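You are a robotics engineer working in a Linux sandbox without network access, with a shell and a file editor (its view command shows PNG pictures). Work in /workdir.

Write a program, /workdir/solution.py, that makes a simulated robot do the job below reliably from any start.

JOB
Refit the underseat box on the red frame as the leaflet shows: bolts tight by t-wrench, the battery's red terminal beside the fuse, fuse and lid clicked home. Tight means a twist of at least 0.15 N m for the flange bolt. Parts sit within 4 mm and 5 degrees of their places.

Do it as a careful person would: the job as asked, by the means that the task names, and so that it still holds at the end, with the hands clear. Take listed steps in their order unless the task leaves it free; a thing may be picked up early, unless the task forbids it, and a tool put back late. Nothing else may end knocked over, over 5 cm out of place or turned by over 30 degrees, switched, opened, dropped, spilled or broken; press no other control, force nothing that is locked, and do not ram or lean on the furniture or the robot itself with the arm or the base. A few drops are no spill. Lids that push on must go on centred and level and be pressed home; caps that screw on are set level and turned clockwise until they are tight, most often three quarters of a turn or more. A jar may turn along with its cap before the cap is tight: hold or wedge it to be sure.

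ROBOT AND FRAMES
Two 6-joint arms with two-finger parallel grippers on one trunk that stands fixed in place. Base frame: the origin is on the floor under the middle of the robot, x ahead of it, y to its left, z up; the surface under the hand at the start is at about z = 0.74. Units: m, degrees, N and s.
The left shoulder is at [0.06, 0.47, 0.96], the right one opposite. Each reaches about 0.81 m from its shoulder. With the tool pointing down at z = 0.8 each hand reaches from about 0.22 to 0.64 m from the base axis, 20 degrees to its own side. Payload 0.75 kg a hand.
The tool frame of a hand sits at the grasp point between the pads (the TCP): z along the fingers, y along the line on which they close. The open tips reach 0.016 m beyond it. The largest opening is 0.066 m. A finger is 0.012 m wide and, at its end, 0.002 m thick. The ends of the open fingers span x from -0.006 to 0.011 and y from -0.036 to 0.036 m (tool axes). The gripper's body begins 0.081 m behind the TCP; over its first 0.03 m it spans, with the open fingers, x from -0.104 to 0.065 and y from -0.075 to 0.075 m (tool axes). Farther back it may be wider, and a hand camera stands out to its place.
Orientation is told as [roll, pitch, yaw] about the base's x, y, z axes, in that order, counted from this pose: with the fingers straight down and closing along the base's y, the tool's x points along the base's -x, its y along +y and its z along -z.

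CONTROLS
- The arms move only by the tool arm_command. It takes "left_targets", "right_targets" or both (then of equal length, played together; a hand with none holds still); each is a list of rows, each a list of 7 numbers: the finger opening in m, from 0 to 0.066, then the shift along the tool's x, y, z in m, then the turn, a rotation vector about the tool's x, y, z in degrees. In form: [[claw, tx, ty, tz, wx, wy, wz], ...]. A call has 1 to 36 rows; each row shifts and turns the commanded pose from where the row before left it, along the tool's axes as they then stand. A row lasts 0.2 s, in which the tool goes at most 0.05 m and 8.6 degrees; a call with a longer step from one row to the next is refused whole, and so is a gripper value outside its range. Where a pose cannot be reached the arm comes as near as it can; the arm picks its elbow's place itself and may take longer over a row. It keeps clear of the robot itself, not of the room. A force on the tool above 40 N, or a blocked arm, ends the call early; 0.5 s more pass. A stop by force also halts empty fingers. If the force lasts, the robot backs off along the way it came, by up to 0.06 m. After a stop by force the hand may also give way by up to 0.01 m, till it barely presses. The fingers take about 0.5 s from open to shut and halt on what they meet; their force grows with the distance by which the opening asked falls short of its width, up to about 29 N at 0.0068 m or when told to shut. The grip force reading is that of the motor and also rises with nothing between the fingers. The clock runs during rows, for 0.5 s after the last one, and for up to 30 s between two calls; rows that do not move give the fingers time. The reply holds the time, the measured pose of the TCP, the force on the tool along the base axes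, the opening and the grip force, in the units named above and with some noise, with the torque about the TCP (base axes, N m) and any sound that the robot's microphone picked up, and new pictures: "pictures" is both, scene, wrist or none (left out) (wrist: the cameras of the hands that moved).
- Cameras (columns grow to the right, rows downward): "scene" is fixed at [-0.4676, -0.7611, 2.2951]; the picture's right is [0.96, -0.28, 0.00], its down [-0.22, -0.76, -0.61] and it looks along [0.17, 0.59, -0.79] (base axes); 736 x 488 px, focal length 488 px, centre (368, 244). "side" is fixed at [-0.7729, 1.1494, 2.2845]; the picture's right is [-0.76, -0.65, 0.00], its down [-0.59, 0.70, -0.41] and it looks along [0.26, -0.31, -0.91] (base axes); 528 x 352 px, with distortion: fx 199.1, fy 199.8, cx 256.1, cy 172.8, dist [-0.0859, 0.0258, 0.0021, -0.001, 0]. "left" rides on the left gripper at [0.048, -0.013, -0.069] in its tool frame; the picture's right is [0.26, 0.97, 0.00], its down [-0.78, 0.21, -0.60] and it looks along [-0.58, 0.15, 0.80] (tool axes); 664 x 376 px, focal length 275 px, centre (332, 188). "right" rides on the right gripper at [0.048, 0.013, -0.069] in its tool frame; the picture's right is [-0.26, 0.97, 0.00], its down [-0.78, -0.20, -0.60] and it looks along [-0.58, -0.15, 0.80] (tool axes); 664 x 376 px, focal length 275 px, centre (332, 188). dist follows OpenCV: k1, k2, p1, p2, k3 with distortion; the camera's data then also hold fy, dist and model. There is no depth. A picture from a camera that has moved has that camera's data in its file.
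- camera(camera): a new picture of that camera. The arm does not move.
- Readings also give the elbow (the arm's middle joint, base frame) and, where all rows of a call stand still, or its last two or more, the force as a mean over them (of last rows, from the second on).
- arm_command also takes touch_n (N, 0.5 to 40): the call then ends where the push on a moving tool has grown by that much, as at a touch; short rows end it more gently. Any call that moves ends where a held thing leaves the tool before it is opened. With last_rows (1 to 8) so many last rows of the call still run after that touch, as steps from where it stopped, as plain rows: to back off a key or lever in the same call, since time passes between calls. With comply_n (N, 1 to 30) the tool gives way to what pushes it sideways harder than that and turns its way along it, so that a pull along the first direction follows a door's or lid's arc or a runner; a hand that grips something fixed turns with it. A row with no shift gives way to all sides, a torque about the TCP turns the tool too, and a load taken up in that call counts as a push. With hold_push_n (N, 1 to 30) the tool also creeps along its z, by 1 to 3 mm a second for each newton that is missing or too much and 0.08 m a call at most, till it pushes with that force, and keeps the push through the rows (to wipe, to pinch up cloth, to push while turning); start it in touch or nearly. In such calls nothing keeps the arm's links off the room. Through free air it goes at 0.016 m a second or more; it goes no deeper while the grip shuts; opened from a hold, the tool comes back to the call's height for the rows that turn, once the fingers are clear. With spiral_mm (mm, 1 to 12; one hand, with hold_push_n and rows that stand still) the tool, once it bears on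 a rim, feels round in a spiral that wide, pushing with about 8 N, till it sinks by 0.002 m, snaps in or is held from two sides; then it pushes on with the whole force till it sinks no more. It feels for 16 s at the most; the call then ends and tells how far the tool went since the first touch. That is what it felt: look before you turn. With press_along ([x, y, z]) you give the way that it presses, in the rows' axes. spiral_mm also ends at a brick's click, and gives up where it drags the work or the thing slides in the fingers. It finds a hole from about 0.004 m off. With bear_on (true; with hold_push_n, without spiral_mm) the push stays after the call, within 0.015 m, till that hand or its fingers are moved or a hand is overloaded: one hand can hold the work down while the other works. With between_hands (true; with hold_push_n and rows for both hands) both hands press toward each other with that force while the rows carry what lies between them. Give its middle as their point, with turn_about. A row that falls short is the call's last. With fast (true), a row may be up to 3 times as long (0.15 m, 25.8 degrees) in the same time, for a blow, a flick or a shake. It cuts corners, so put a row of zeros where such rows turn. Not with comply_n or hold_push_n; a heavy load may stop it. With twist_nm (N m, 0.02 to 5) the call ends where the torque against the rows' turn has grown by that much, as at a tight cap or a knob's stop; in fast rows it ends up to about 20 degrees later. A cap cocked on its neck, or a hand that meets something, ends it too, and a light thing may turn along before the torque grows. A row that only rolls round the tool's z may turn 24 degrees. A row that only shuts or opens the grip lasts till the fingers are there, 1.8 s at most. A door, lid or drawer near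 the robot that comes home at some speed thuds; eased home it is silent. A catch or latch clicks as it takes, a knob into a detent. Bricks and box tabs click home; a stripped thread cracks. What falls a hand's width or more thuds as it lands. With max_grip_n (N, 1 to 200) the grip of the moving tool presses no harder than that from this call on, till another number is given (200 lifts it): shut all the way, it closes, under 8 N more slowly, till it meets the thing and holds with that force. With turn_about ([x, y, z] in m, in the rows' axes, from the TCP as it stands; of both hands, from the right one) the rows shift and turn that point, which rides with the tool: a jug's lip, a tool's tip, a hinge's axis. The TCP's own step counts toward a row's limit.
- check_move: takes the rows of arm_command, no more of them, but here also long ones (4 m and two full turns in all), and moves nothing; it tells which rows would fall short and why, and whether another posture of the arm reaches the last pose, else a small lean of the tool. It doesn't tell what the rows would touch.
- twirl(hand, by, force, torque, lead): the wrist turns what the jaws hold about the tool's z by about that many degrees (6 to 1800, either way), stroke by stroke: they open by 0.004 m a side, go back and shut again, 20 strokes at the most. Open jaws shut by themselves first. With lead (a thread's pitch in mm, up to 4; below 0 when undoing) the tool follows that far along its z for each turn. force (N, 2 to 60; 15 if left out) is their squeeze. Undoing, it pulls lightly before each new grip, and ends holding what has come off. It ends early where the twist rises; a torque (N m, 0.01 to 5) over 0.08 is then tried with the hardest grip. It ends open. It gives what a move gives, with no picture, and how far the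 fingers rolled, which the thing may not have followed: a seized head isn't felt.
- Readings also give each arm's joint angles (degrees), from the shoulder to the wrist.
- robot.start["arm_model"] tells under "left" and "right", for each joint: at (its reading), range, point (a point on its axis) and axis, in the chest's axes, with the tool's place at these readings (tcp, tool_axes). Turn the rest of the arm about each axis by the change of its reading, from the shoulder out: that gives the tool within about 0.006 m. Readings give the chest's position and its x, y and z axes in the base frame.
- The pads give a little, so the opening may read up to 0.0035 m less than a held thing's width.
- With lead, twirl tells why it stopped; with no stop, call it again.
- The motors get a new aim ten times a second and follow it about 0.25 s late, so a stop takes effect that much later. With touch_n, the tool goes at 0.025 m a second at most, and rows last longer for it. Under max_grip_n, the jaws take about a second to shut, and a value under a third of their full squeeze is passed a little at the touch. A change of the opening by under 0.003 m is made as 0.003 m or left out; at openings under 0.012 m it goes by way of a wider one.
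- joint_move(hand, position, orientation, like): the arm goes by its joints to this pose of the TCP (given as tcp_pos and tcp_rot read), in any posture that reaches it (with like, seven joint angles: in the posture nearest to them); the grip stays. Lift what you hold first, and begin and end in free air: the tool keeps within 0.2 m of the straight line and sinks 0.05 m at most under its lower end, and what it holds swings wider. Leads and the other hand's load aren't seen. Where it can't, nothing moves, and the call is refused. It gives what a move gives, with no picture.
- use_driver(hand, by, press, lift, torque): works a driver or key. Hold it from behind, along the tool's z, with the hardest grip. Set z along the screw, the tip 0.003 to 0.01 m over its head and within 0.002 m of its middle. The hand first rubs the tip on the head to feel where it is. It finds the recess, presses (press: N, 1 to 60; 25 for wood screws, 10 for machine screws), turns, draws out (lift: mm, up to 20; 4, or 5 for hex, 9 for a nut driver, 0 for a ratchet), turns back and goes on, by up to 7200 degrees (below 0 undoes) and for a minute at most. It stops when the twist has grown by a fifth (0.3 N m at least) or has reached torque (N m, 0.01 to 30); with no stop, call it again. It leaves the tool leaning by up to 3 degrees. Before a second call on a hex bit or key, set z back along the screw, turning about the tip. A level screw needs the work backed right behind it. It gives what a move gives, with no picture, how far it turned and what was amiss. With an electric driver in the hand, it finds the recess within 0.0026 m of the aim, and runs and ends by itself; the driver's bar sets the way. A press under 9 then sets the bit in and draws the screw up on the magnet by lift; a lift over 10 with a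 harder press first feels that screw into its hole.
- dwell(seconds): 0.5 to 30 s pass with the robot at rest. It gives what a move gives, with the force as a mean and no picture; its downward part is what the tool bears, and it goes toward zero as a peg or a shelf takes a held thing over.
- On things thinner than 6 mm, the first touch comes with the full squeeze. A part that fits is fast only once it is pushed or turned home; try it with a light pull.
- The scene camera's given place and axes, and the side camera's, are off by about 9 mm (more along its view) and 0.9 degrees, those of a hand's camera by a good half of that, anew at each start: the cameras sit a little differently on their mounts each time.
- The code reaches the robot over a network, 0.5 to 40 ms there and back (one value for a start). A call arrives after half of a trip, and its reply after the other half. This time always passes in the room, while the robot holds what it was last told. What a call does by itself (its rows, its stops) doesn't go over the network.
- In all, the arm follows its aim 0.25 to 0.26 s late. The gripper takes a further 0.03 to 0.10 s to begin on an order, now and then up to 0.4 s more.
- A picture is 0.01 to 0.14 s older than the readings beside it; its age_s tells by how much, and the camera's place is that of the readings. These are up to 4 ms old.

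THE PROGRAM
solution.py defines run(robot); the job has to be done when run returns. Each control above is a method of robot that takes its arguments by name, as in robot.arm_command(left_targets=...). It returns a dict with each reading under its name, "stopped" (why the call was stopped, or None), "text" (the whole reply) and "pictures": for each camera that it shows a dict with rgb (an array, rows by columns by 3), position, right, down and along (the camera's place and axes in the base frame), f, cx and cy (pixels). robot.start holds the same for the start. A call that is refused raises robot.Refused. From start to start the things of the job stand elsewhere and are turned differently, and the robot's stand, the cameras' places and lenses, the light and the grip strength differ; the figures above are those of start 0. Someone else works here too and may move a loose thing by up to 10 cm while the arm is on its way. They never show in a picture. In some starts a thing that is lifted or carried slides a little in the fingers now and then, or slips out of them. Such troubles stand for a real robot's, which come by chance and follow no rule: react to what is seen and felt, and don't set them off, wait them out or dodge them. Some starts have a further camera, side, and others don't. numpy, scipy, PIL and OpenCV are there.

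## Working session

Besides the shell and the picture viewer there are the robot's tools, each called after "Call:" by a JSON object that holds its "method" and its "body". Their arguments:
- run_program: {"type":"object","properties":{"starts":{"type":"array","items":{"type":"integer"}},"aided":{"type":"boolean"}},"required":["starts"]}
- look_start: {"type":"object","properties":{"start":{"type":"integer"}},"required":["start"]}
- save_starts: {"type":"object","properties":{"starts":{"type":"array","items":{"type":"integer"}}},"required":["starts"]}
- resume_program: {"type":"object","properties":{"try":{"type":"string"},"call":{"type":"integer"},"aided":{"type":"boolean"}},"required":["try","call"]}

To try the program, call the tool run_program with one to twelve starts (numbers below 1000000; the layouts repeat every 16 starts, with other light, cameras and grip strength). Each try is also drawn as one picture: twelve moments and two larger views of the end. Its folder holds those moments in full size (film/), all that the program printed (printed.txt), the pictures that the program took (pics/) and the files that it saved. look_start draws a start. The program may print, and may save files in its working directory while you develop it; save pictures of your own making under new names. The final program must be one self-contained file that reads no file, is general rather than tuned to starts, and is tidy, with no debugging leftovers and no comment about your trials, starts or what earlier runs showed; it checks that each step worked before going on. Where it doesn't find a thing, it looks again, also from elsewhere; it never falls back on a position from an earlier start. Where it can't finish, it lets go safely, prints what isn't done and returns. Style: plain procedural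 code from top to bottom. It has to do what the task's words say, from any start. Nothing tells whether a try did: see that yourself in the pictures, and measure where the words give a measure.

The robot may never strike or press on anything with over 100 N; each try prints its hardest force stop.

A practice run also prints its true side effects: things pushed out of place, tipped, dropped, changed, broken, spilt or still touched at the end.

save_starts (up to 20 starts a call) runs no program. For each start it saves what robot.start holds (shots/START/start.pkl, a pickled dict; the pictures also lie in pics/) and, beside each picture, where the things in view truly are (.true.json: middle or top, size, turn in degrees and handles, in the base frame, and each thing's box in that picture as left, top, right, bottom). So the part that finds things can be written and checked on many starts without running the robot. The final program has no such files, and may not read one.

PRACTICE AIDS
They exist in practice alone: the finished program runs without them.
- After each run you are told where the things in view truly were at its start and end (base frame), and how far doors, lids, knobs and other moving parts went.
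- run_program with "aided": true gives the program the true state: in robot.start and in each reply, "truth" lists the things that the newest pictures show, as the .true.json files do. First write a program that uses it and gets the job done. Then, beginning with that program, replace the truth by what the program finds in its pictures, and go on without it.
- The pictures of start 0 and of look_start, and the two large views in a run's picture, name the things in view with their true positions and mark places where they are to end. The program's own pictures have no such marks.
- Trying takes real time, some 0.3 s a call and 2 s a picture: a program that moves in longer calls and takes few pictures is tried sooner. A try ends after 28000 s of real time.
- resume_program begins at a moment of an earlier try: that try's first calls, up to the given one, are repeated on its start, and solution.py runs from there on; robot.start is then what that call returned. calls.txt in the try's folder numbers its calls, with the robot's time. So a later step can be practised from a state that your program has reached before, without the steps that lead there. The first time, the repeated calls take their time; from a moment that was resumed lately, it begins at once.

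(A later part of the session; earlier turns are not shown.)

```bash
cd /workdir && cat src/p9.py src/p9b.py
```

```text
# ------------------------------------------------------ the box and its parts

def hole(name, n, height):
    return at(PLACE[name], np.r_[HOLES[n], height] * MM)


def see_ring(views, model, point):
    """The middle of a hole or collar that is expected at a point."""
    T, score = refine(views, model, shift(point), [2, 2, 0.7, 0, 0, 0], (3, 2, 2, 1, 1, 0, 0, 0))
    print('   ring', ((T[:3, 3] - point) * 1000).round(1), round(score, 2))  # DBG
    if score < 0.15:
        raise Failed('a hole for a bolt is not seen')
    return T[:3, 3]


def see_box(x, tilt=0.3):
    """Look at the part of the box around x (mm), and note where the box is as seen from there."""
    views = look(at(PLACE['box'], np.array([x, 0, 105]) * MM), 0.2, 3, ('box', 'frame', 'battery'), (0, 40))
    B, score = refine(views, BOX, PLACE['box'], [2, 2, 3 * tilt, tilt, 0.7 * tilt, 0.5])
    print('   box', desc(B), round(score, 2), NOW['is']('box', B))  # DBG
    if score < SURE:
        raise Failed('the box is not seen on the frame')
    put('box', B)


def eased(h, P):
    """The tool's pose that has the box at P. If the box has swung so that the hand has no room there, the hand
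    turns back as far as it needs to; the frame then swings the box back."""
    tools = [P @ inv(ARM[h]['inside']) @ about(PAD, ry(turn)) for turn in sorted(range(-30, 31, 3), key=abs)]
    return max(tools, key=lambda T: min(least_room(h, trace(h, ARM[h]['q'], [T]), 0.012, ('load',), 0.03), 0.004))


def lower_box(seat):
    h, _ = fetch('box', [lifts(up(0.02) @ seat, 0.125)])
    for height in (0.135, 0.122, 0.075, 0.045):
        T = eased(h, up(height) @ seat)
        line(h, T, step=0.005)
        learn(h)
        settle(h, T, ARM[h]['centre'], 0.002, 0.15, 4)
        print('   box at', height, desc(inv(seat) @ held(h)), 'strain', strain(h, joints(h)))  # DBG
        if here(h)[2, 3] > T[2, 3] + 0.012:
            raise Failed('the box has caught on the frame')
        if height > 0.05:
            check_hold(h)
    for height in (0.025, 0.006):
        line(h, eased(h, up(height) @ seat), step=0.004)
        print('   box at', height, desc(inv(seat) @ held(h)), NOW['read'][h + '_wrist_force'])  # DBG
    put('box', seat)
    let_go(h, 0.012, 0.06)
    see_box(0, 0.8)


def fit_box():
    """Clear the frame, note where two of its holes are, and lower the box into it."""
    def seated():
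        B = PLACE['box']
        return apart(B, seat) < 0.006 and angle(B, seat) < 2 and B[2, 3] < seat[2, 3] + 0.003

    seat = level(PLACE['frame']) @ up(BOX_RISE * MM)
    for name in ['fuse'] + BOLTS:
        if name in WORLD and cv2.pointPolygonTest(np.float32(RIM), at(inv(seat), middle(name))[:2] / MM, True) > -45:
            fetch(name, [])
    for n in {0, 2} - set(THREADS):
        views = look(hole('frame', n, PLATE_TOP), 0.15, 3, ('frame',), (0, 35))
        THREADS[n] = see_ring(views, THREAD, hole('frame', n, PLATE_TOP)), views
    first, second = THREADS[0][0], THREADS[2][0]
    R = rz(bearing(second - first) - bearing(HOLES[2] - HOLES[0]))
    seat = pose(R, (first + second) / 2 - R @ np.r_[(HOLES[0] + HOLES[2]) / 2, PLATE_TOP - BOX_RISE] * MM)
    if apart(PLACE['box'], seat) < 0.15:
        locate('box')
    if not seated():
        lower_box(seat)
    if not seated():
        raise Failed('the box does not sit on the frame')
    FITTED.add('box')


def collar_error(n):
    """How far the n-th collar has to move to be over its hole, as seen from where the hole was seen."""
    thread, views = THREADS[n]
    park(OTHER[views[0]['hand']])
    above = thread + (COLLAR_TOP + BOX_RISE - PLATE_TOP) * MM * Z
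    return (above - see_ring([look_again(view) for view in views], COLLAR, above)) * [1, 1, 0]


def drag_box(end, by):
    """Take the wall of the box near one of its ends, and shift it a little."""
    options = [(effort(h, 'box', lifts(PLACE['box'], 0.03), how, 0.014), h, how)
               for h in HANDS for how in wall_grips((105 * end, 120 * end), 4)]
    cost, h, how = min(options, key=lambda option: option[0])
    if np.isinf(cost):
        raise Failed('no hand reaches the end of the box')
    park(OTHER[h])
    T = PLACE['box'] @ how['tool']
    go_above(h, T, 0.03, 0.014)
    pinch(h, T, 0.014)
    slide = ((here(h) - T)[:3, 3] @ T[:3, 1]) * T[:3, 1]
    settle(h, shift((by - slide) * [1, 1, 0]) @ here(h), tolerance=0.0004, tries=5)
    let_go(h, 0.014, 0.03)


def line_up_box():
    """Bring the collars of the box over the frame's holes."""
    for attempt in range(8):
        errors = {np.sign(HOLES[n][0]): collar_error(n) for n in THREADS}
        print('   line up', {k: (e * 1000).round(1) for k, e in errors.items()})  # DBG
        end = max(errors, key=lambda end: np.linalg.norm(errors[end]))
        if np.linalg.norm(errors[end]) < 0.0011 + 0.00015 * attempt:
            return
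        see_box(140 * end)
        drag_box(end, 0.85 * errors[end])
    raise Failed('the box could not be lined up with the holes')


def stands(name, seat):
    """Tell if a bolt that was set down near its seat is seen to stand there."""
    if name not in WORLD or apart(PLACE[name], seat) > 0.004:
        return False
    views = look(middle(name), 0.13, 2, (name, 'box'), (25, 60))
    P, score = max((refine(views, BOLT, seat @ pose(rz(yaw)), [1, 1, 1, 3, 3, 8], solids=WORLD['box'])
                    for yaw in (0, 20, 40)), key=lambda fit: fit[1])
    print('   started', desc(inv(seat) @ P), round(score, 2), NOW['is'](name, P))  # DBG
    upright = score > 0.12 and slant(P[:3, 2]) < 8 and P[2, 3] < seat[2, 3] + 0.003
    put(name, level(P) if upright else P)
    return upright


def start_bolt(n):
    """Set a bolt into the n-th hole and give it a first turn with the fingers."""
    name = BOLTS[n]
    collar = hole('box', n, COLLAR_TOP)
    if not stands(name, shift(collar + 0.0048 * Z)):
        seat = shift(see_ring(look(collar, 0.15, 3, ('box', 'frame'), (0, 40)), COLLAR, collar) + 0.0048 * Z)
        stages = (0, 0), (0, 20), (0, 40), (0.03, 40), (0.03, 20), (0.03, 0)
        endings = [[up(z) @ seat @ pose(rz(yaw - turn)) for z, turn in stages] for yaw in range(0, 360, 15)]
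        h, way = fetch(name, endings)
        T = enter(h, way[0], 0.0052, 0.0065, 0.0012, 0.012, check_hold)
        foot = at(T, ARM[h]['inside'][:3, 3])
        qs = trace(h, ARM[h]['q'], [up(-0.003) @ about(foot, rz(-turn)) @ T for turn in range(5, 41, 5)])
        if qs is None or not follow(h, qs):
            raise Failed('the %s cannot be turned' % name)
        print('   turned', desc(inv(seat) @ held(h)), NOW['spy'](h))  # DBG
        put(name, seat)
        let_go(h, 0.022, 0.03)
        if not stands(name, seat):
            raise Failed('the %s does not stand in its hole' % name)
    FITTED.add(name)


def push_down(h, force):
    """Push straight down with about this force, from where the hand was last led. With no force the hand
    only leans on the friction of its joints."""
    q = ARM[h]['q']
    down = torques(h, q, -Z, PAD)
    way = np.clip(down / 0.05, -1, 1) * (1 if force else 0.6)
    send(h, [aim(h, q, way) + np.degrees(force * down / STIFFNESS)] * 3)


def press_home(h, T, seat, gap):
    """Lower the tool to T and push, harder each time, until the held thing is heard to click into its seat
    and does not pop out as the fingers open."""
    name, clicks = ARM[h]['thing'], NOW['clicks']
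    line(h, T, step=0.003)
    for force in (4, 7, 10, 12):
        push_down(h, force)
        print('   press', force, desc(held(h)), NOW['read'][h + '_wrist_force'], NOW['read'][h + '_ft_torque'])  # DBG
        if NOW['clicks'] > clicks:
            push_down(h, 0)
            grip(h, gap)
            print('   opened', desc(held(h)), NOW['read'][h + '_wrist_force'], NOW['clicks'] - clicks)  # DBG
            if NOW['clicks'] > clicks:
                put(name, seat)
                FITTED.add(name)
                return let_go(h, gap, 0.05)
            grip(h, 0)
    raise Failed('the %s does not click home' % name)


def sits(seat):
    """Tell if the battery, if it was set down near its seat, is seen to sit there."""
    if 'battery' not in WORLD or apart(PLACE['battery'], seat) > 0.04:
        return False
    views = look(middle('battery') + 0.045 * Z, 0.2, 2, ('box', 'battery'))
    on_rim = [up(0.0009 * abs(lean)) @ seat @ about(0.045 * Z, rot(X, lean)) for lean in (-16, -8, 8, 16)]
    fits = [refine(views, BATTERY, P, [2, 2, 3, 2, 2, 2], solids=WORLD['box']) for P in [PLACE['battery']] + on_rim]
    P, score = max(fits, key=lambda fit: fit[1] - 0.005 * angle(fit[0], seat))
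    print('   fitted', desc(inv(seat) @ P), round(score, 2), NOW['is']('battery', P))  # DBG
    put('battery', P)
    return score > 0.15 and apart(P @ up(0.07), seat @ up(0.07)) < 0.004 and angle(P, seat) < 4


def fit_battery():
    """The battery's red terminal is at its low y, as is the fuse in the box."""
    see_box(-110)
    seat = PLACE['box'] @ shift(np.array([-111.9, 0, 4.4]) * MM)
    if not sits(seat):
        h, _ = fetch('battery', [lifts(up(0.015) @ seat, 0.1)])
        T = enter(h, seat, 0.0296, 0.006, 0.002, 0.04, check_hold, deeper=0.014)
        low = next((z for z in (0.002, 0.005, 0.008, 0.012)
                    if least_room(h, straight(h, ARM[h]['q'], up(z) @ T), 0.044, ('load',), 0.002) > 0.001), 0.015)
        line(h, up(low) @ T, step=0.004)
        print('   lowered', low, desc(inv(seat) @ held(h)), NOW['spy'](h))  # DBG
        put('battery', seat)
        let_go(h, 0.046, 0.05)
        if not sits(seat):
            raise Failed('the battery does not sit in its well')
    FITTED.add('battery')


def fit_fuse():
    if 'fuse' in FITTED:
        return
    see_box(SOCKET[0])
    h, way = fetch('fuse', [lifts(PLACE['box'] @ pose(rz(yaw), (SOCKET - 14 * Z) * MM), 0.06) for yaw in (0, 180)])
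    seat = up(-0.003) @ way[0]
    press_home(h, enter(h, seat, 0.011, 0.008, 0.0008, 0.015, check_hold), seat, 0.028)


def fit_lid():
    if 'lid' in FITTED:
        return
    see_box(-107)
    seat = PLACE['box'] @ shift(np.array([-107, 0, 99.5]) * MM)
    h, _ = fetch('lid', [lifts(seat, 0.04)])
    I = ARM[h]['inside']
    for height in (0.013, 0.005):
        line(h, up(height + 0.001) @ seat @ inv(I), step=0.008)
        learn(h)
        settle(h, up(height) @ seat @ inv(I), I[:3, 3], 0.0006, 0.06, 5)
    press_home(h, seat @ inv(I), seat, 0.026)


# ------------------------------------------------------------------ the job

def set_down(h):
    """Lower the held thing straight down onto whatever is under it, and let go."""
    name = ARM[h]['thing']
    points = np.r_[at(held(h), kind(name).get('body', outline(name))), at(here(h), hand_points(opening(h)))]
    drop = next(z for z in np.arange(0, 1, 0.002) if distances(points - z * Z).min() < 0.001)
    line(h, up(-drop) @ here(h), step=0.005)
    put(name, held(h))
    let_go(h, min(opening(h) + 0.012, 0.066), 0.03)


def recover():
    """After a mishap: put down what is held, or note where it was lost, and get the hands clear."""
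    for name in ('unseen', 'astray', *[ARM[h]['thing'] for h in HANDS]):
        WORLD.pop(name, None)
    for h in HANDS:
        name = ARM[h]['thing']
        if name and opening(h) < 0.0015:
            PLACE[name] = held(h)
            hold(h)
        elif name and name != 'wrench':
            try:
                places = rest_places(name, held(h)[:3, 3])
                put_down(h, (places + [where_taken(h)])[ways_on(h, [], places, 0).argmin()])
            except Failed:
                if ARM[h]['thing']:
                    set_down(h)
        if not ARM[h]['thing']:
            grip(h, min(opening(h) + 0.012, 0.066))
            park(h)


STEPS = [('finding the things', explore, ()), ('the box on the frame', fit_box, ()),
         ('lining up the box', line_up_box, ()),
         *[('starting %s' % name, start_bolt, (n,)) for n, name in enumerate(BOLTS)],
         *[('tightening %s' % name, tighten, (n,)) for n, name in enumerate(BOLTS)],
         ('the wrench back in its stand', return_wrench, ()),
         ('the battery', fit_battery, ()), ('the fuse', fit_fuse, ()), ('the lid', fit_lid, ())]


def do(step, arguments):
    """Do a step, trying again after a mishap; tells if it got done."""
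    for attempt in range(8):
        NOW['chance'] = min(attempt, 4)
        try:
            if attempt:
                recover()
            step(*arguments)
            return True
        except Exception as trouble:    # a failed check, a refused call, or pictures that show too little to go on
            print('Trouble:', trouble)
    return False


def run(robot):
    begin(robot)
    left = list(STEPS)
    while left and do(*left[0][1:]):
        left.pop(0)
    if holder('wrench') and not do(return_wrench, ()) and holder('wrench'):
        do(set_down, (holder('wrench'),))
    do(recover, ())
    print('Not done: ' + ', '.join(what for what, _, _ in left) if left else 'Done.')
```

```bash
cd /workdir && cat src/p3.py && cat src/p5.py && cat dev/off.py dev/mk.sh dev/final.sh
```

```text
# ------------------------------------------------------------ keeping clear

def block(T, xs, ys, zs):
    """The six faces of a block that spans these ranges (mm) in the frame T."""
    normals = np.r_[T[:3, :3].T, -T[:3, :3].T]
    reach = np.array([xs[1], ys[1], zs[1], -xs[0], -ys[0], -zs[0]]) * MM
    return np.c_[normals, reach + normals @ T[:3, 3]]


def lattice(xs, ys, zs, spacing=20):
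    """Points that fill a block with these ranges (mm)."""
    rows = [np.linspace(a, b, int(np.ceil((b - a) / spacing)) + 1) for a, b in (xs, ys, zs)]
    return np.array(list(product(*rows))) * MM


def finger_outline(depths):
    """Points round one finger at these depths behind its tip (mm); y counts from its pad."""
    points = []
    for d in depths:
        back = np.interp(d, [0, 16, 66, 76, 97], [-2, -7, -29, -29, -22])
        front = np.interp(d, [0, 16, 46, 64, 97], [7.5, 11, 18, 28, 22])
        thick = np.interp(d, [0, 16, 56, 97], [2, 8.5, 25, 26])
        points += product((back, (back + front) / 2, front), (0, thick), [16 - d])
    return np.array(points) * MM


FINGER = finger_outline([0, 4, 8, 13, 19, 26, 35, 45, 56, 66, 80, 95])
GRIPPER = np.r_[lattice((-32, 25), (-75, 75), (-100, -81)), lattice((-104, -80), (-25, 25), (-130, -98)),
                lattice((-70, -50), (-25, 25), (-135, -108)), lattice((43, 65), (-25, 25), (-88, -68))]


def links(h, q):
    """Balls that cover the arm from the shoulder to the back of the gripper."""
    _, points, T = chain(h, actual(h, q))
    stations = points[1], points[2], points[3], at(T, -0.115 * Z)
    return at(ARM[h]['base'], np.concatenate([np.linspace(a, b, n + 1)[1:]
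                                              for a, b, n in zip(stations, stations[1:], (6, 10, 3))]))


def hand_points(gap):
    finger = FINGER + Y * gap / 2
    return np.r_[finger, finger * [1, -1, 1], GRIPPER]


def distances(points, skip=()):
    """How far each point is from the nearest thing."""
    result = np.full(len(points), 1.0) if 'table' in skip else points[:, 2] - NOW['table']
    faces = [b for name, blocks in WORLD.items() if name not in skip for b in blocks]
    if faces:
        faces = np.transpose(faces, (1, 0, 2))
        heights = faces[..., :3] @ points.T - faces[..., 3:]
        result = np.minimum(result, heights.max(0).min(0))
    return result


def clearance(h, q, gap=None, skip=(), tips=0.0):
    """The room that arm, hand and load have at q; the fingertips may come closer by `tips`."""
    T, balls = tool_at(h, q), links(h, q)
    local = np.r_[hand_points(ARM[h]['gap'] if gap is None else gap),
                  ARM[h]['held'][:0 if 'load' in skip else None]]
    points = np.r_[at(T, local), balls]
    allowance = np.r_[tips * np.clip((local[:, 2] + 0.05) / 0.04, 0, 1), np.full(len(balls), -0.037)]
    own = np.r_[points[:len(local)], balls[15:16] * [1, 1, 0]] - SHOULDER[h]
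    own[:, 2] = np.maximum(own[:, 2], 0)
    berth = 0.07 if 'shoulder' in skip else 0.11
    room = min(np.min(distances(points, skip) + allowance), np.linalg.norm(own, axis=1).min() - berth)
    if 'other arm' not in skip:
        g = OTHER[h]
        others = np.r_[links(g, ARM[g]['q'])[6:], at(goal(g), np.r_[hand_points(ARM[g]['gap']), ARM[g]['held']][::5])]
        if np.linalg.norm(others - T[:3, 3], axis=1).min() < 0.4:
            gaps = np.linalg.norm(points[::3, None] - others, axis=2) + np.minimum(allowance[::3, None], 0)
            room = min(room, gaps[:, :13].min() - 0.045, gaps[:, 13:].min() - 0.02)
    return room


def least_room(h, qs, gap=None, skip=(), tips=0.0):
    return -1 if qs is None else min(clearance(h, q, gap, skip, tips) for q in qs)


def parked(h):
    return np.array([-5 * SIDE[h], -35, 115, 0, 85, 0.0])


def posture(h, T, margin=3):
    """The usual posture for a pose of the tool, or None."""
    return solve(h, T, parked(h) * [1, 1, 1, 1, -T[2, 2], 1], margin)


def way_out(h, q, gap, margin, arriving=False):
    """Small steps, upward by preference, that lead from q to where the arm has room, or back from there.
    From inside something they only lead up or back."""
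    T, best = tool_at(h, q), (clearance(h, q, gap), [q])
    ways = unit([Z, -T[:3, 2], Z - T[:3, 2] + 1e-6, *[side + rise * Z for side in (X, -X, Y, -Y) for rise in (0, 1)]])
    fringe, seen = [(0, 0, *best)], {(0, 0, 0)}
    while fringe and best[0] < margin and len(seen) < 300:
        _, _, room, qs = heappop(fringe)
        best, inside = max(best, (room, qs), key=lambda way: way[0]), room < -0.003
        for way in ways[:3 if inside else None] if room < margin and len(qs) < 12 else ():
            U = shift(0.01 * way) @ tool_at(h, qs[-1])
            cell = tuple(np.round((U - T)[:3, 3] / 0.004))
            step = None if cell in seen else solve(h, U, qs[-1], 1)
            seen.add(cell)
            if step is not None and (not arriving or step[1] < qs[-1][1] or may_rise(h, step)):
                left = clearance(h, step, gap)
                if inside or left > min(room, 0.008) - 0.0005:
                    heappush(fringe, (0.002 * len(qs) - left - 0.3 * (U - T)[2, 3], len(seen), left, qs + [step]))
    return best[1]


def waypoints(h, q0, q1):
    """Postures by way of which the arm may get from q0 to q1, starting with these two."""
    nodes = [q0, q1, parked(h)]
    for q in (q0, q1):
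        T = tool_at(h, q)
        for rise, back in product((0, 0.04, 0.1, 0.18), (0, 0.05, 0.12)):
            nodes.append(solve(h, up(rise) @ T @ up(-back), q) if rise or back else None)
        nodes += [np.r_[q[0], parked(h)[1:3], q[3:]], np.r_[q[0], parked(h)[1:5], q[5]]]
        nodes += [q + by * np.array([0, -1, bend, 0, 0.8 - bend, 0]) for by, bend in ((10, 0), (20, 0), (20, 1), (35, 1))]
        for turn, *by in RANDOM.normal((0, 0, 0, 0.12), (80, 0.07, 0.07, 0.06), (40 * (ARM[h]['mass'] > HEAVY), 4)):
            nodes.append(solve(h, shift(by) @ about(at(T, ARM[h]['centre']), rz(turn)) @ T, q))
    nodes += list((q0 + q1) / 2 + RANDOM.normal(0, 1, (30, 6)) * [15, 15, 15, 25, 25, 25] - [0, 15, 0, 0, 0, 0])
    return np.array([q for q in nodes if q is not None and np.all((q > LOWEST) & (q < HIGHEST))])


def route(h, q1, gap=None, margin=0.015, lean=25):
    """A way for the joints to q1 that keeps clear of everything and a load about upright, or None."""
    def slope(q):
        return slant((tool_at(h, q) @ ARM[h]['inside'])[:3, 2]) if ARM[h]['mass'] > 0.1 else 0

    def room(q):
        return -1 if slope(q) > lean else clearance(h, q, gap)

    def free(qs, need):
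        return all(room(b) > need and (b[1] > a[1] - 0.1 or may_rise(h, a)) for a, b in zip(qs, qs[1:]))

    def leg(a, b, need):
        qs = straight(h, a, tool_at(h, b)) if ARM[h]['mass'] > HEAVY else None
        if qs and np.abs(qs[-1] - b).max() < 1 and min(abs(q[4]) for q in qs) > 12 and free([a] + qs, need):
            return qs
        return arc(h, a, b) if free([a] + arc(h, a, b, 0.02, 7), need) else None

    gap, lean = max(ARM[h]['gap'], gap or 0), lean + max(slope(ARM[h]['q']), slope(q1))
    first, last = way_out(h, ARM[h]['q'], gap, margin), way_out(h, q1, gap, margin, True)
    nodes = waypoints(h, first[-1], last[-1])
    cost = np.linalg.norm((nodes[:, None] - nodes) * [1, 1, 1, 0.4, 0.4, 0.2], axis=2) + 10
    rooms, legs = {}, {}
    while True:
        length, before = dijkstra(sparse.csr_matrix(cost), indices=1, return_predecessors=True)
        if np.isinf(length[0]):
            return None
        i, way = 0, first[1:]
        while i != 1:
            j = before[i]
            for k in {i, j} - set(rooms):
                rooms[k] = room(nodes[k])
            if j > 1 and rooms[j] < margin:
                cost[j], cost[:, j] = 0, 0
                break
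            if (i, j) not in legs:
                legs[i, j] = leg(nodes[i], nodes[j], min(margin, rooms[i] - MM, rooms[j] - MM))
            if legs[i, j] is None:
                cost[j, i] = 0
                break
            way += legs[i, j] + [nodes[j]] * int(j != 1)
            i = j
        else:
            return way + last[::-1]


def travel(h, q, gap=None):
    if q is None:
        raise Failed('a place is out of reach of the %s arm' % h)
    heavy = ARM[h]['mass'] > HEAVY
    for margin, lean in zip((0.05, 0.035, 0.035, 0.02) if heavy else (0.015, 0.015, 0.01, 0.006), (8, 8, 15, 25)):
        way = route(h, q, gap, margin, lean if heavy else 25)
        if way is not None and follow(h, way, gap):
            return learn(h)
    raise Failed('there is no free way for the %s arm' % h)


def park(h):
    if np.abs(ARM[h]['q'] - parked(h)).max() > 2:
        travel(h, parked(h))


# -------------------------------------------------- the things, in millimetres

def mirrored(half):
    """The outline of a thing whose half at positive y is given from its low x to its high x."""
    return np.array([(x, -y) for x, y in half] + list(half)[::-1], float)


def both(part):
    return [part(1), part(-1)]


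HOLES = np.array([(-181.7, -50), (-181.7, 50), (181.7, -85), (181.7, 85)])
PLATES = ((-199, -165), (-79, 79)), ((165, 199), (-114, 114))
PLATE_TOP, BOX_RISE, COLLAR_TOP = 118.8, 14, 110
FRAME = shape(8, *[prism(rectangle(*plate), 112, PLATE_TOP) for plate in PLATES],
              *both(lambda s: rod((-175, 78 * s, 100), (-10, 110 * s, 100), 9)),
              *both(lambda s: rod((-10, 110 * s, 100), (128, 123 * s, 100), 9)),
              *both(lambda s: rod((186, 119 * s, 10), (186, 119 * s, 100), 9)),
              *both(lambda s: rod((-188, 78 * s, 10), (-188, 78 * s, 100), 9)),
              *[marking(ring(3, 12, *hole), PLATE_TOP) for hole in HOLES])

RIM = mirrored([(-163.5, 52), (-159.4, 69.5), (-136, 78.4), (0.6, 101.6), (143, 115.6), (158, 109), (164.5, 93)])
SOCKET = np.array([-70.8, -51.9, 73.6])
BOX = shape(5, marking(RIM, 109.4), marking(rectangle((-58, -53.5), (-86, 86)), 99.5),
            marking(rectangle((-161.5, -152.6), (-45, 45)), 99.5), marking(rectangle((19.5, 85), (-8.4, 9.2)), 4.4),
            marking([(-166, 65), (-196.5, 65), (-196.5, -65), (-166, -65)], 109.4, False),
            marking([(166, 100), (196.5, 100), (196.5, -100), (166, -100)], 109.4, False),
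            marking(rectangle((-11.2, 11.2), (-14.3, 14.3)) + SOCKET[:2], SOCKET[2]),
            marking(rectangle((-8.6, 8.6), (-11.6, 11.6)) + SOCKET[:2], SOCKET[2]),
            *[marking(ring(r, 16, *hole), COLLAR_TOP) for hole in HOLES for r in (3.7, 8.9)])
THREAD = shape(1, marking(ring(2.9, 16), 0))
COLLAR = shape(1.5, marking(ring(3.7, 16), 0), marking(ring(8.9, 24), 0))
BOX_HULL = shape(20, *[marking(RIM * (1 - (109.4 - z) * np.array([4, 7]) / 1e4), z) for z in (0, 20, 42, 64, 86, 109.4)],
                 marking(rectangle((-196.5, -166), (-65, 65)), 104), marking(rectangle((166, 196.5), (-100, 100)), 104))
BATTERY = shape(4, prism(rectangle((-19, 19), (-56, 56)), 0, 85),
                marking(rectangle((-17, 7), (-55, -32.5)), 86.7), marking(rectangle((-17, 7), (32.5, 55)), 86.7))
LID_EDGE = mirrored([(-53.2, 52), (-48.5, 65), (-33.3, 71.8), (53, 86.2)])
LID = shape(4, marking(LID_EDGE, 3), marking(rectangle((-42.7, 4), (-35.5, 35.5)), 3.3),
            marking([(-30.5, -35.5), (-30.5, 35.5)], 3.3, False), prism(rectangle((16, 26), (-25.5, 25.5)), 3, 15))
FUSE = shape(1.5, prism(rectangle((-7, 7), (-10, 10)), 0, 22), prism(rectangle((-7.8, 7.8), (-10.6, 10.6)), 22, 34))
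BOLT = shape(1.5, prism(ring(5.77, 6), 1.3, 9), prism(ring(7, 24), 0, 1.3, True), prism(ring(2.5, 16), -10, 0, True))
BOLT_CLOSE = shape(1, prism(ring(5.7, 6), 1.3, 8.4), marking(ring(5, 6), 9), prism(ring(6.9, 24), 0, 1.3, True),
                   prism(ring(2.5, 16), -10, 0, True))
WRENCH_PARTS = (prism(ring(8.2, 24), 0, 29, True), prism(ring(4.5, 24), 29, 155, True),
                rod((-90, 0, 159.5), (90, 0, 159.5), 4.5))
WRENCH, STEM, HANDLE = shape(4, *WRENCH_PARTS), shape(4, *WRENCH_PARTS[:2]), shape(4, WRENCH_PARTS[2])
WRENCH_HULL = shape(10, marking(ring(8.2, 8), -45), prism(ring(7, 4), -45, 155), WRENCH_PARTS[2])    # with room to slide
RACK = shape(4, prism(rectangle((-30, 30), (-105, 105)), 0, 7.7), prism(rectangle((-13, 13), (-88.5, 50.5)), 7.7, 21.5),
             *[marking(ring(2.4, 8, 0, y), 21.5) for y in (-73, -37, -1, 35)])
STAND_FLOOR, STAND_TOP, LEAFLET_SLOPE = 8, 57, 54
STAND = shape(3, prism(rectangle((-18, 18), (-18, 18)), 8, STAND_TOP), marking(ring(9.8, 24), STAND_TOP))
TRUNK = block(np.eye(4), (-250, 187), (-650, 650), (0, 855))
UNSEEN = [TRUNK, block(np.eye(4), (150, 900), (-900, 900), (0, 935)), block(np.eye(4), (720, 900), (-900, 900), (0, 1100)),
          block(np.eye(4), (-600, 600), (-1200, -620), (0, 2000))]    # where the hands stay out until they have looked


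def frame_blocks(T):
    tubes = [block(T @ pose(rz(turn * s), [0, 0.111 * s, 0]), xs, (-10, 10), (90, 110))
             for s in (1, -1) for turn, xs in ((11, (-200, 0)), (4.5, (0, 195)))]
    legs = [block(T @ shift(np.array([x, y * s, 0]) * MM), (-9, 9), (-9, 9), (0, 110))
            for s in (1, -1) for x, y in ((186, 119), (-188, 78))]
    plates = [block(T, *plate, (90, PLATE_TOP)) for plate in PLATES]
    return tubes + legs + plates + [block(T, (-205, 205), (-135, 135), (0, 10))]


def box_blocks(T):
    walls = []
    for a, b in zip(RIM, np.roll(RIM, -1, 0)):
        wall = T @ pose(rz(bearing(b - a)) @ rot(X, 4.5), np.r_[a, 109.4] * MM)
        walls.append(block(wall, (0, np.linalg.norm(b - a)), (0, 4), (-109.7, 0)))
    return walls + [block(T, (-197, -163), (-65, 65), (104, 110)), block(T, (164, 197), (-100, 100), (104, 110)),
                    block(T, (-58, -53.5), (-88, 88), (0, 99.5)), block(T, (-162, -152.6), (-45, 45), (90, 99.5)),
                    block(T, (-82, -58), (-66.2, -37.6), (0, SOCKET[2])), block(T, (-155, -30), (-72, 72), (0, 4.4)),
                    block(T, (-30, 155), (-92, 92), (0, 4.4))] + both(
        lambda s: block(T @ shift(np.array([22.3 * s - 111.9, 0, 0]) * MM), (-1.3, 1.3), (-60, 60), (0, 34)))


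def battery_blocks(T):
    return [block(T, (-19.5, 19.5), (-56.5, 56.5), (0, 85))] + both(
        lambda s: block(T @ shift(Y * 0.044 * s), (-11, 1), (-6, 6), (0, 94)))


def lid_blocks(T):
    return [block(T, (-53, 53), (-86, 86), (0, 3)), block(T, (16, 26), (-26, 26), (0, 19))]


def fuse_blocks(T):
    return [block(T, (-7.8, 7.8), (-10.6, 10.6), (0, 34))]


def bolt_blocks(T):
    return [block(T, (-7, 7), (-7, 7), (0, 9)), block(T, (-2.5, 2.5), (-2.5, 2.5), (-10, 0))]


def wrench_blocks(T):
    """Thicker than the wrench, which could else pass between the points that stand for a hand."""
    return [block(T, (-9, 9), (-9, 9), (0, 164)), block(T, (-93, 93), (-9, 9), (150.5, 168.5))]


def stand_blocks(T):
    return [block(T, (-28, 28), (-32, 32), (0, 8)), block(T, (-18, 18), (-18, 18), (0, STAND_TOP))]


def rack_blocks(T):
    screws = [block(T @ shift(np.array([x, y, 0]) * MM), (-3, 3), (-3, 3), (0, 10.7))
              for x, y in product((-22.5, 22.5), (-96, 96))]
    return screws + [block(T, (-30, 30), (-105, 105), (0, 7.7)), block(T, (-13, 13), (-88.5, 50.5), (0, 21.5))]
"offline access to the program's functions"
import pickle,sys,glob,time,json
for _f in sorted(glob.glob('/workdir/src/p*.py')): exec(compile(open(_f).read(),_f,'exec'))
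exec(open('/workdir/dev/c0.py').read().split('def cal0')[0])
np.set_printoptions(precision=4,suppress=True,linewidth=200)
class Dummy:
    def __init__(s,n): s.start=pickle.load(open(f'/workdir/shots/{n}/start.pkl','rb'))
    Refused=RuntimeError
    def joint_move(s,**k): return s.start
def cal0():
    for h in HANDS: ARM[h]['base'],ARM[h]['offsets'],ARM[h]['mount']=[np.array(a) for a in CAL0[h]]
begin(Dummy(0));cal0()
def rundir(run): return glob.glob('/workdir/runs/%03d_*'%int(run))[0] if str(run).isdigit() else '/workdir/runs/'+run
def oldviews(run,calls=None):
    L=pickle.load(open(rundir(run)+'/log.pkl','rb'));V=[]
    for i,(n,kw,e,cmd) in enumerate(L):
        if 't' in e: NOW['read']=e
        for h,p in e.get('pictures',{}).items():
            if h in HANDS and (calls is None or i in calls): V.append(place_view(dict(hand=h,rgb=p['rgb'],q=joints(h),gap=opening(h),call=i)))
    return V
def gam(im,g=0.7): return (255*(im/255)**g).astype(np.uint8)
def overlay(v,model,T,size=300,margin=12,g=0.8,solids=(),col=(0,255,0)):
    P,n,w=seen_edges(v,model,T,solids);al=project(v['camera'],at(T,model['points']))
    c=np.clip((al.min(0)+al.max(0))/2,0,[663,375]);r=min(np.ptp(al,axis=0).max()/2+margin,330);s=size/(2*r)
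    M=np.array([[s,0,size/2-s*c[0]],[0,s,size/2-s*c[1]]])
    im=cv2.warpAffine(gam(v['rgb'],g),M,(size,size),flags=cv2.INTER_CUBIC)
    for p in project(v['camera'],P)*s+M[:,2]: cv2.circle(im,tuple(np.clip(p*4,-9999,9999).round().astype(int).tolist()),4,col,-1,shift=2)
    return im
def sheet(ims,cols=4,sc=1,labels=None,out='/workdir/tmp/a.png'):
    ims=[cv2.resize(np.ascontiguousarray(i),None,fx=sc,fy=sc,interpolation=cv2.INTER_AREA if sc<1 else cv2.INTER_CUBIC) for i in ims]
    h=max(i.shape[0] for i in ims);w=max(i.shape[1] for i in ims)
    M=np.zeros((h*((len(ims)+cols-1)//cols),w*cols,3),np.uint8)
    for j,i in enumerate(ims):
        if i.ndim==2: i=np.dstack([i]*3)
        i=i.copy()
        if labels is not None: cv2.putText(i,str(labels[j]),(3,14),0,0.5,(255,255,0),1)
        M[(j//cols)*h:(j//cols)*h+i.shape[0],(j%cols)*w:(j%cols)*w+i.shape[1]]=i
    cv2.imwrite(out,M[:,:,::-1])
def desc(T): return '%s tilt %.1f az %.1f yaw %.1f'%((T[:3,3]*1000).round(1),slant(T[:3,2]),bearing(T[:3,2]),bearing(T[:3,0]))
def load(run,only=None):
    D=pickle.load(open(rundir(run)+'/log.pkl','rb'));ARM.update(D['arm']);[ARM[h].setdefault('bias',np.zeros(3)) for h in HANDS];WORLD.clear();WORLD.update(D['world']);NOW.update(D['now'])
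    PLACE.clear();PLACE.update(D.get('place',{}));TENSORS.clear();NOW['extra']=D.get('extra')
    F=sorted((f for f in glob.glob(rundir(run)+'/pics/*t.png')),key=lambda f:int(f.split('/')[-1].split('_')[0]))[-len(D['pics']):]
    for i,v in enumerate(D['pics']):
        v['number']=(run,i)
        if 'rgb' not in v and (only is None or only(v)): v['rgb']=cv2.imread(F[i])[:,:,::-1].copy();assert v['hand'] in F[i]
        if 'rgb' in v: v['free']=free_pixels(v['hand'],v['gap'])
    return D['pics'],D['log']
def views0():
    "the 153 calibrated views of start 0 before anything was moved"
    V,R,*_=pickle.load(open('/workdir/tmp/kba_full.pkl','rb'));W=[]
    for v,T in zip(V,R[0]): W.append(dict(hand=v['h'],rgb=v['rgb'],camera=T,gap=v['gap'],free=free_pixels(v['h'],v['gap']),call=len(W)))
    return W
def seeing(V,p,far=0.3,border=40):
    out=[]
    for v in V:
        u=project(v['camera'],p);d=np.linalg.norm(v['camera'][:3,3]-p)
        if d<far and border<u[0]<664-border and border<u[1]<376-border and v['free'][int(u[1]),int(u[0])] and (p-v['camera'][:3,3])@v['camera'][:3,2]>0: out.append((d,len(out),v))
    return [v for _,_,v in sorted(out)]
def fitdims(groups,build,p,spread,steps=(1,0.5,0.25),solids=()):
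    "groups: list of [views,T]"
    p=dict(p)
    def sc(p):
        m=build(**p);return np.mean([edge_scores(V,m,T,np.zeros((1,6)),0,solids)[0][0] for V,T in groups])
    for st in steps:
        for g in groups: g[1]=refine(g[0],build(**p),g[1],spread,(1,0,0,0),solids)[0]
        best=sc(p)
        for k in p:
            for d in(st,-st):
                while True:
                    n=dict(p);n[k]+=d;s=sc(n)
                    if s<=best: break
                    p,best=n,s
        print(p,round(best,4),[desc(g[1]) for g in groups])
    return p
def ortho(v,O,ex,ey,w,h,res):
    W,H=int(w/res),int(h/res);T=v['camera']
    A=np.c_[np.array(ex)*res,np.array(ey)*res,np.array(O)-np.array(ex)*res*(W-1)/2-np.array(ey)*res*(H-1)/2-T[:3,3]]
    return cv2.warpPerspective(v['rgb'],LENS@T[:3,:3].T@A,(W,H),flags=cv2.INTER_CUBIC|cv2.WARP_INVERSE_MAP)
def grid(im,res,step=0.01,c=(0,0),sg=(1,1)):
    im=im.copy();H,W=im.shape[:2]
    us=[[(int(round((k*step-c[ax])*sg[ax]/res+(N-1)/2)),k) for k in range(-200,200)] for ax,N in((0,W),(1,H))]
    for ax,N in((0,W),(1,H)):
        us[ax]=[(u,k) for u,k in us[ax] if 0<=u<N]
        for u,k in us[ax]:
            if k%2==0: cv2.putText(im,str(int(round(k*step*1000))),(u-10,12) if ax==0 else (2,u+4),0,0.35,(0,255,255),1)
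    for u,_ in us[0]:
        for w,_ in us[1]: im[w,u]=(0,255,0)
    return im
import builtins
pr=builtins.print
def quiet():
    builtins.print=lambda *a,**k:None;NOW['is']=lambda *a:'';NOW['spy']=lambda *a:''
def restore(run,name):
    "state at a checkpoint (ck_KK) or failure (fail_N)"
    D=pickle.load(open(rundir(run)+'/'+name+'.pkl','rb'))
    ARM.update(D['arm']);WORLD.clear();WORLD.update(D['world']);PLACE.clear();PLACE.update(D['place']);FITTED.clear();FITTED.update(D['fitted']);NOW.update(D['now']);return D
def topview(x=(0.15,0.8),y=(-0.7,0.7),res=0.001,extra=(),out='/workdir/tmp/a.png'):
    xs,ys=np.arange(x[1],x[0],-res),np.arange(y[1],y[0],-res);im=np.zeros((len(xs),len(ys),3),np.uint8)+30
    for name,bl in WORLD.items():
        for b in bl:
            from scipy.spatial import HalfspaceIntersection
            c=np.linalg.lstsq(b[:3,:3],(b[:3,3]-b[3:,3])/2,rcond=None)[0]
            P=HalfspaceIntersection(b*[1,1,1,-1],c).intersections
            uv=np.int32(np.c_[(y[1]-P[:,1])/res,(x[1]-P[:,0])/res]);cv2.polylines(im,[cv2.convexHull(uv)],True,(int(min(255,80+(P[:,2].max()-0.74)*1500)),200,200))
    for P,col in extra:
        for p in P: cv2.circle(im,(int((y[1]-p[1])/res),int((x[1]-p[0])/res)),1,col,-1)
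    cv2.imwrite(out,im[:,:,::-1])
#!/bin/bash
# usage: mk.sh [dev modules...]  -> solution.py = src/p*.py + dev modules
cd /workdir; f=""; for a in "$@"; do f="$f dev/$a.py"; done; cat src/p*.py $f > solution.py; python -c "import ast;ast.parse(open('solution.py').read())"
python dev/chk.py
#!/bin/bash
cd /workdir; cat src/p*.py | grep -v '# DBG$' > solution.py; python -c "import ast;ast.parse(open('solution.py').read())"; python dev/chk.py
```

```bash
cd /workdir && ls runs | tail -60 | tr '\n' ' ' && ls runs/074_*91* && cat runs/074_*_91/debug.txt 2>/dev/null | head -60; cat dev/dbg.py | head -120
```

```text
066_start28 066_start29 066_start31 066_start32 066_start37 067_start26 067_start29 067_start30 067_start33 067_start34 067_start35 067_start36 067_start37 068_start37 069_start38 069_start39 069_start40 069_start41 069_start42 069_start43 069_start44 069_start45 070_start46 070_start47 070_start48 070_start49 070_start50 070_start53 070_start57 070_start61 071_start65 071_start66 071_start68 071_start69 071_start73 071_start77 071_start81 071_start82 072_start51 072_start52 072_start54 072_start56 072_start58 072_start60 072_start62 072_start89 073_start90 073_start91 073_start92 073_start93 073_start94 073_start95 073_start96 073_start97 074_start107 074_start109 074_start123 074_start125 074_start91 074_start93 calls.txt
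ck_00.pkl
ck_01.pkl
ck_02.pkl
debug.txt
film
film.png
log.pkl
pics
printed.txt
solution.py
import pickle,time,traceback
np.set_printoptions(suppress=True,linewidth=200,precision=3)
import builtins
_DBG=open('debug.txt','w',buffering=1)
def print(*a,**k):
    builtins.print(*a,file=_DBG)
    if a and str(a[0]).startswith(('Not done','Done','RESULT')): builtins.print(*[str(x)[:600] for x in a])
    if a and a[0]=='Trouble:': TROUBLES.append(str(a[1])[:70])
TROUBLES=[];LOG=[];EXTRA=[];PICS=[];SEEN=set()
_call,_snap=call,snap
def call(control,**kw):
    r=_call(control,**kw)
    if 'truth' in r: NOW['truth']=r['truth']
    for l in r['text'].split('\n'):
        k=l.split(':')[0]
        if not any(s in k for s in('_tcp','_force','_torque','_gap','_joint','_elbow','chest','allow a turn','mean force','age_s','camera','picture','taken','stops so far')) and k!='t' and l.strip(): print('   [%d %s] %s'%(BASE[0]+len(LOG)+1,control,l[:300]))
    LOG.append((control,kw,{k:v for k,v in r.items() if k not in('pictures',)}))
    return r
def snap(h):
    v=_snap(h);v['call']=len(LOG);v['truth']=NOW.get('truth');v['t']=NOW['read']['t'];v['other']=joints(OTHER[h]);PICS.append({k:x for k,x in v.items() if k not in('rgb','free')});return v
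def dump():
    pickle.dump(dict(log=LOG,pics=PICS,arm=ARM,world=WORLD,place=PLACE,extra=EXTRA,now={k:v for k,v in NOW.items() if k not in('robot','is','spy')}),open('log.pkl','wb'))
def desc(T): return '%s tilt %.1f az %.1f yaw %.1f'%((T[:3,3]*1000).round(1),slant(T[:3,2]),bearing(T[:3,2]),bearing(T[:3,0]))
def show(tag,h):
    r=NOW['read'];print('[%d]'%len(LOG),tag,'t',r['t'],'pad',(at(here(h),PAD)*1000).round(1),'miss',((at(here(h),PAD)-at(goal(h),PAD))*1000).round(1),'dq',(joints(h)-ARM[h]['q']).round(1),'F',r[h+'_wrist_force'],'M',r[h+'_ft_torque'],'gap',r[h+'_finger_gap'],r[h+'_finger_force'])
def tell(*names):
    for t in NOW.get('truth') or []:
        if any(n in t['name'] for n in names): print('   truth',t['name'],t['centre'],t['yaw'],t['tilt'],{k:v for k,v in t.items() if k not in('name','centre','yaw','tilt','size','box','foot_top_z')})
_settle=settle
def settle(h,T,point=PAD,*a,**k):
    n=len(LOG);r=_settle(h,T,point,*a,**k)
    print('   settle',r,len(LOG)-n,((at(here(h),point)-at(T,point))*1000).round(1),rvec((here(h)@inv(T))[:3,:3]).round(1));return r
NAMES={'box':'underseat box','battery':'slim battery','lid':'battery lid','fuse':'fuse block','bolt':'flange bolt','wrench':'short t-wrench'}
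def truly(name,P):
    "nearest true thing of that kind in the recent pictures"
    n=name.split()[0];m=KIND[n]['model']['points'];c=at(P,(m.min(0)+m.max(0))/2)
    for v in PICS[::-1][:12]:
        L=[(np.linalg.norm(c-t['centre']),i,t) for i,t in enumerate(v['truth'] or []) if t['name']==NAMES[n]]
        if L and min(L)[0]<0.03:
            t=min(L)[2];return '| TRUE off %s yaw %.0f tilt %.0f'%(((c-t['centre'])*1000).round(1),t['yaw'],t['tilt'])
    return '| none'
def spy(h):
    if 'truth' not in NOW: return ''
    snap(h);return truly(ARM[h]['thing'],held(h))
NOW['extra']=EXTRA;NOW['is']=truly;NOW['spy']=spy
import glob,os
BASE=[0];STOP=[99];TRIES=[9]
_do=do
def state(): return dict(arm=ARM,world=WORLD,place=PLACE,fitted=FITTED,threads={n:(p,[{k:v[k] for k in('hand','q')} for v in V]) for n,(p,V) in THREADS.items()},now={k:v for k,v in NOW.items() if k not in('robot','is','spy','extra')},random=RANDOM.bit_generator.state)
def do(step,arguments):
    k=next((i for i,s in enumerate(STEPS) if s[1:]==(step,arguments)),-1)
    if k>=0:
        call('dwell',seconds=0.5)
        pickle.dump(dict(state(),k=k,calls=BASE[0]+len(LOG)),open('ck_%02d.pkl'%k,'wb'))
    print('== step',k,STEPS[k][0] if k>=0 else 'end','call',BASE[0]+len(LOG),'t',NOW['read']['t'],'cpu %.0f'%time.process_time(),'pics',len(PICS),time.strftime('%H:%M:%S'))
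    if k>=STOP[0]: return False
    def traced(*a):
        try: step(*a)
        except Failed: snapfail();print(''.join(traceback.format_exc().splitlines(True)[3::2][:0]),[f.name for f in traceback.extract_tb(sys.exc_info()[2])]);raise
        except Exception: snapfail();print('CRASH',traceback.format_exc());raise
    n=[0]
    def limited(*a):
        n[0]+=1
        if n[0]>TRIES[0] and k>=0: raise KeyboardInterrupt
        traced(*a)
    try: return _do(limited,arguments)
    except KeyboardInterrupt: return False
import sys
_run,_begin=run,begin
def resume(robot):
    for f in sorted(glob.glob('/workdir/runs/*/ck_*.pkl'),key=os.path.getmtime)[::-1]:
        D=pickle.load(open(f,'rb'));r=D['now']['read']
        if abs(r['t']-robot.start['t'])<0.35 and np.abs(np.subtract(r['left_tcp_pos'],robot.start['left_tcp_pos'])).max()<0.002:
            ARM.update(D['arm']);WORLD.update(D['world']);PLACE.update(D['place']);FITTED.update(D['fitted']);THREADS.update(D.get('threads',{}));NOW.update(D['now']);RANDOM.bit_generator.state=D['random']
            NOW.update(robot=robot,read=robot.start);cv2.setNumThreads(1);BASE[0]=D['calls'];print('resumed',f);return D['k']
    raise RuntimeError('no checkpoint at %s'%robot.start['t'])
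def run(robot):
    try:
        if robot.start['t']==0: return _run(robot)
        left=STEPS[resume(robot):]
        while left and do(*left[0][1:]): left.pop(0)
        do(recover,())
        print('Not done: '+left[0][0] if left else 'Done.')
    except BaseException: print(traceback.format_exc());raise
    finally:
        print('RESULT t',NOW['read']['t'],'cpu %.0f'%time.process_time(),'calls',len(LOG),'pics',len(PICS),'troubles',TROUBLES);dump()
def snapfail():
    tb=sys.exc_info()[2];loc=[]
    while tb:
        f=tb.tb_frame;loc.append((f.f_code.co_name,{k:v for k,v in f.f_locals.items() if isinstance(v,(str,float,int,np.ndarray))}));tb=tb.tb_next
    pickle.dump(dict(state(),loc=loc),open('fail_%d.pkl'%(BASE[0]+len(LOG)),'wb'))
```

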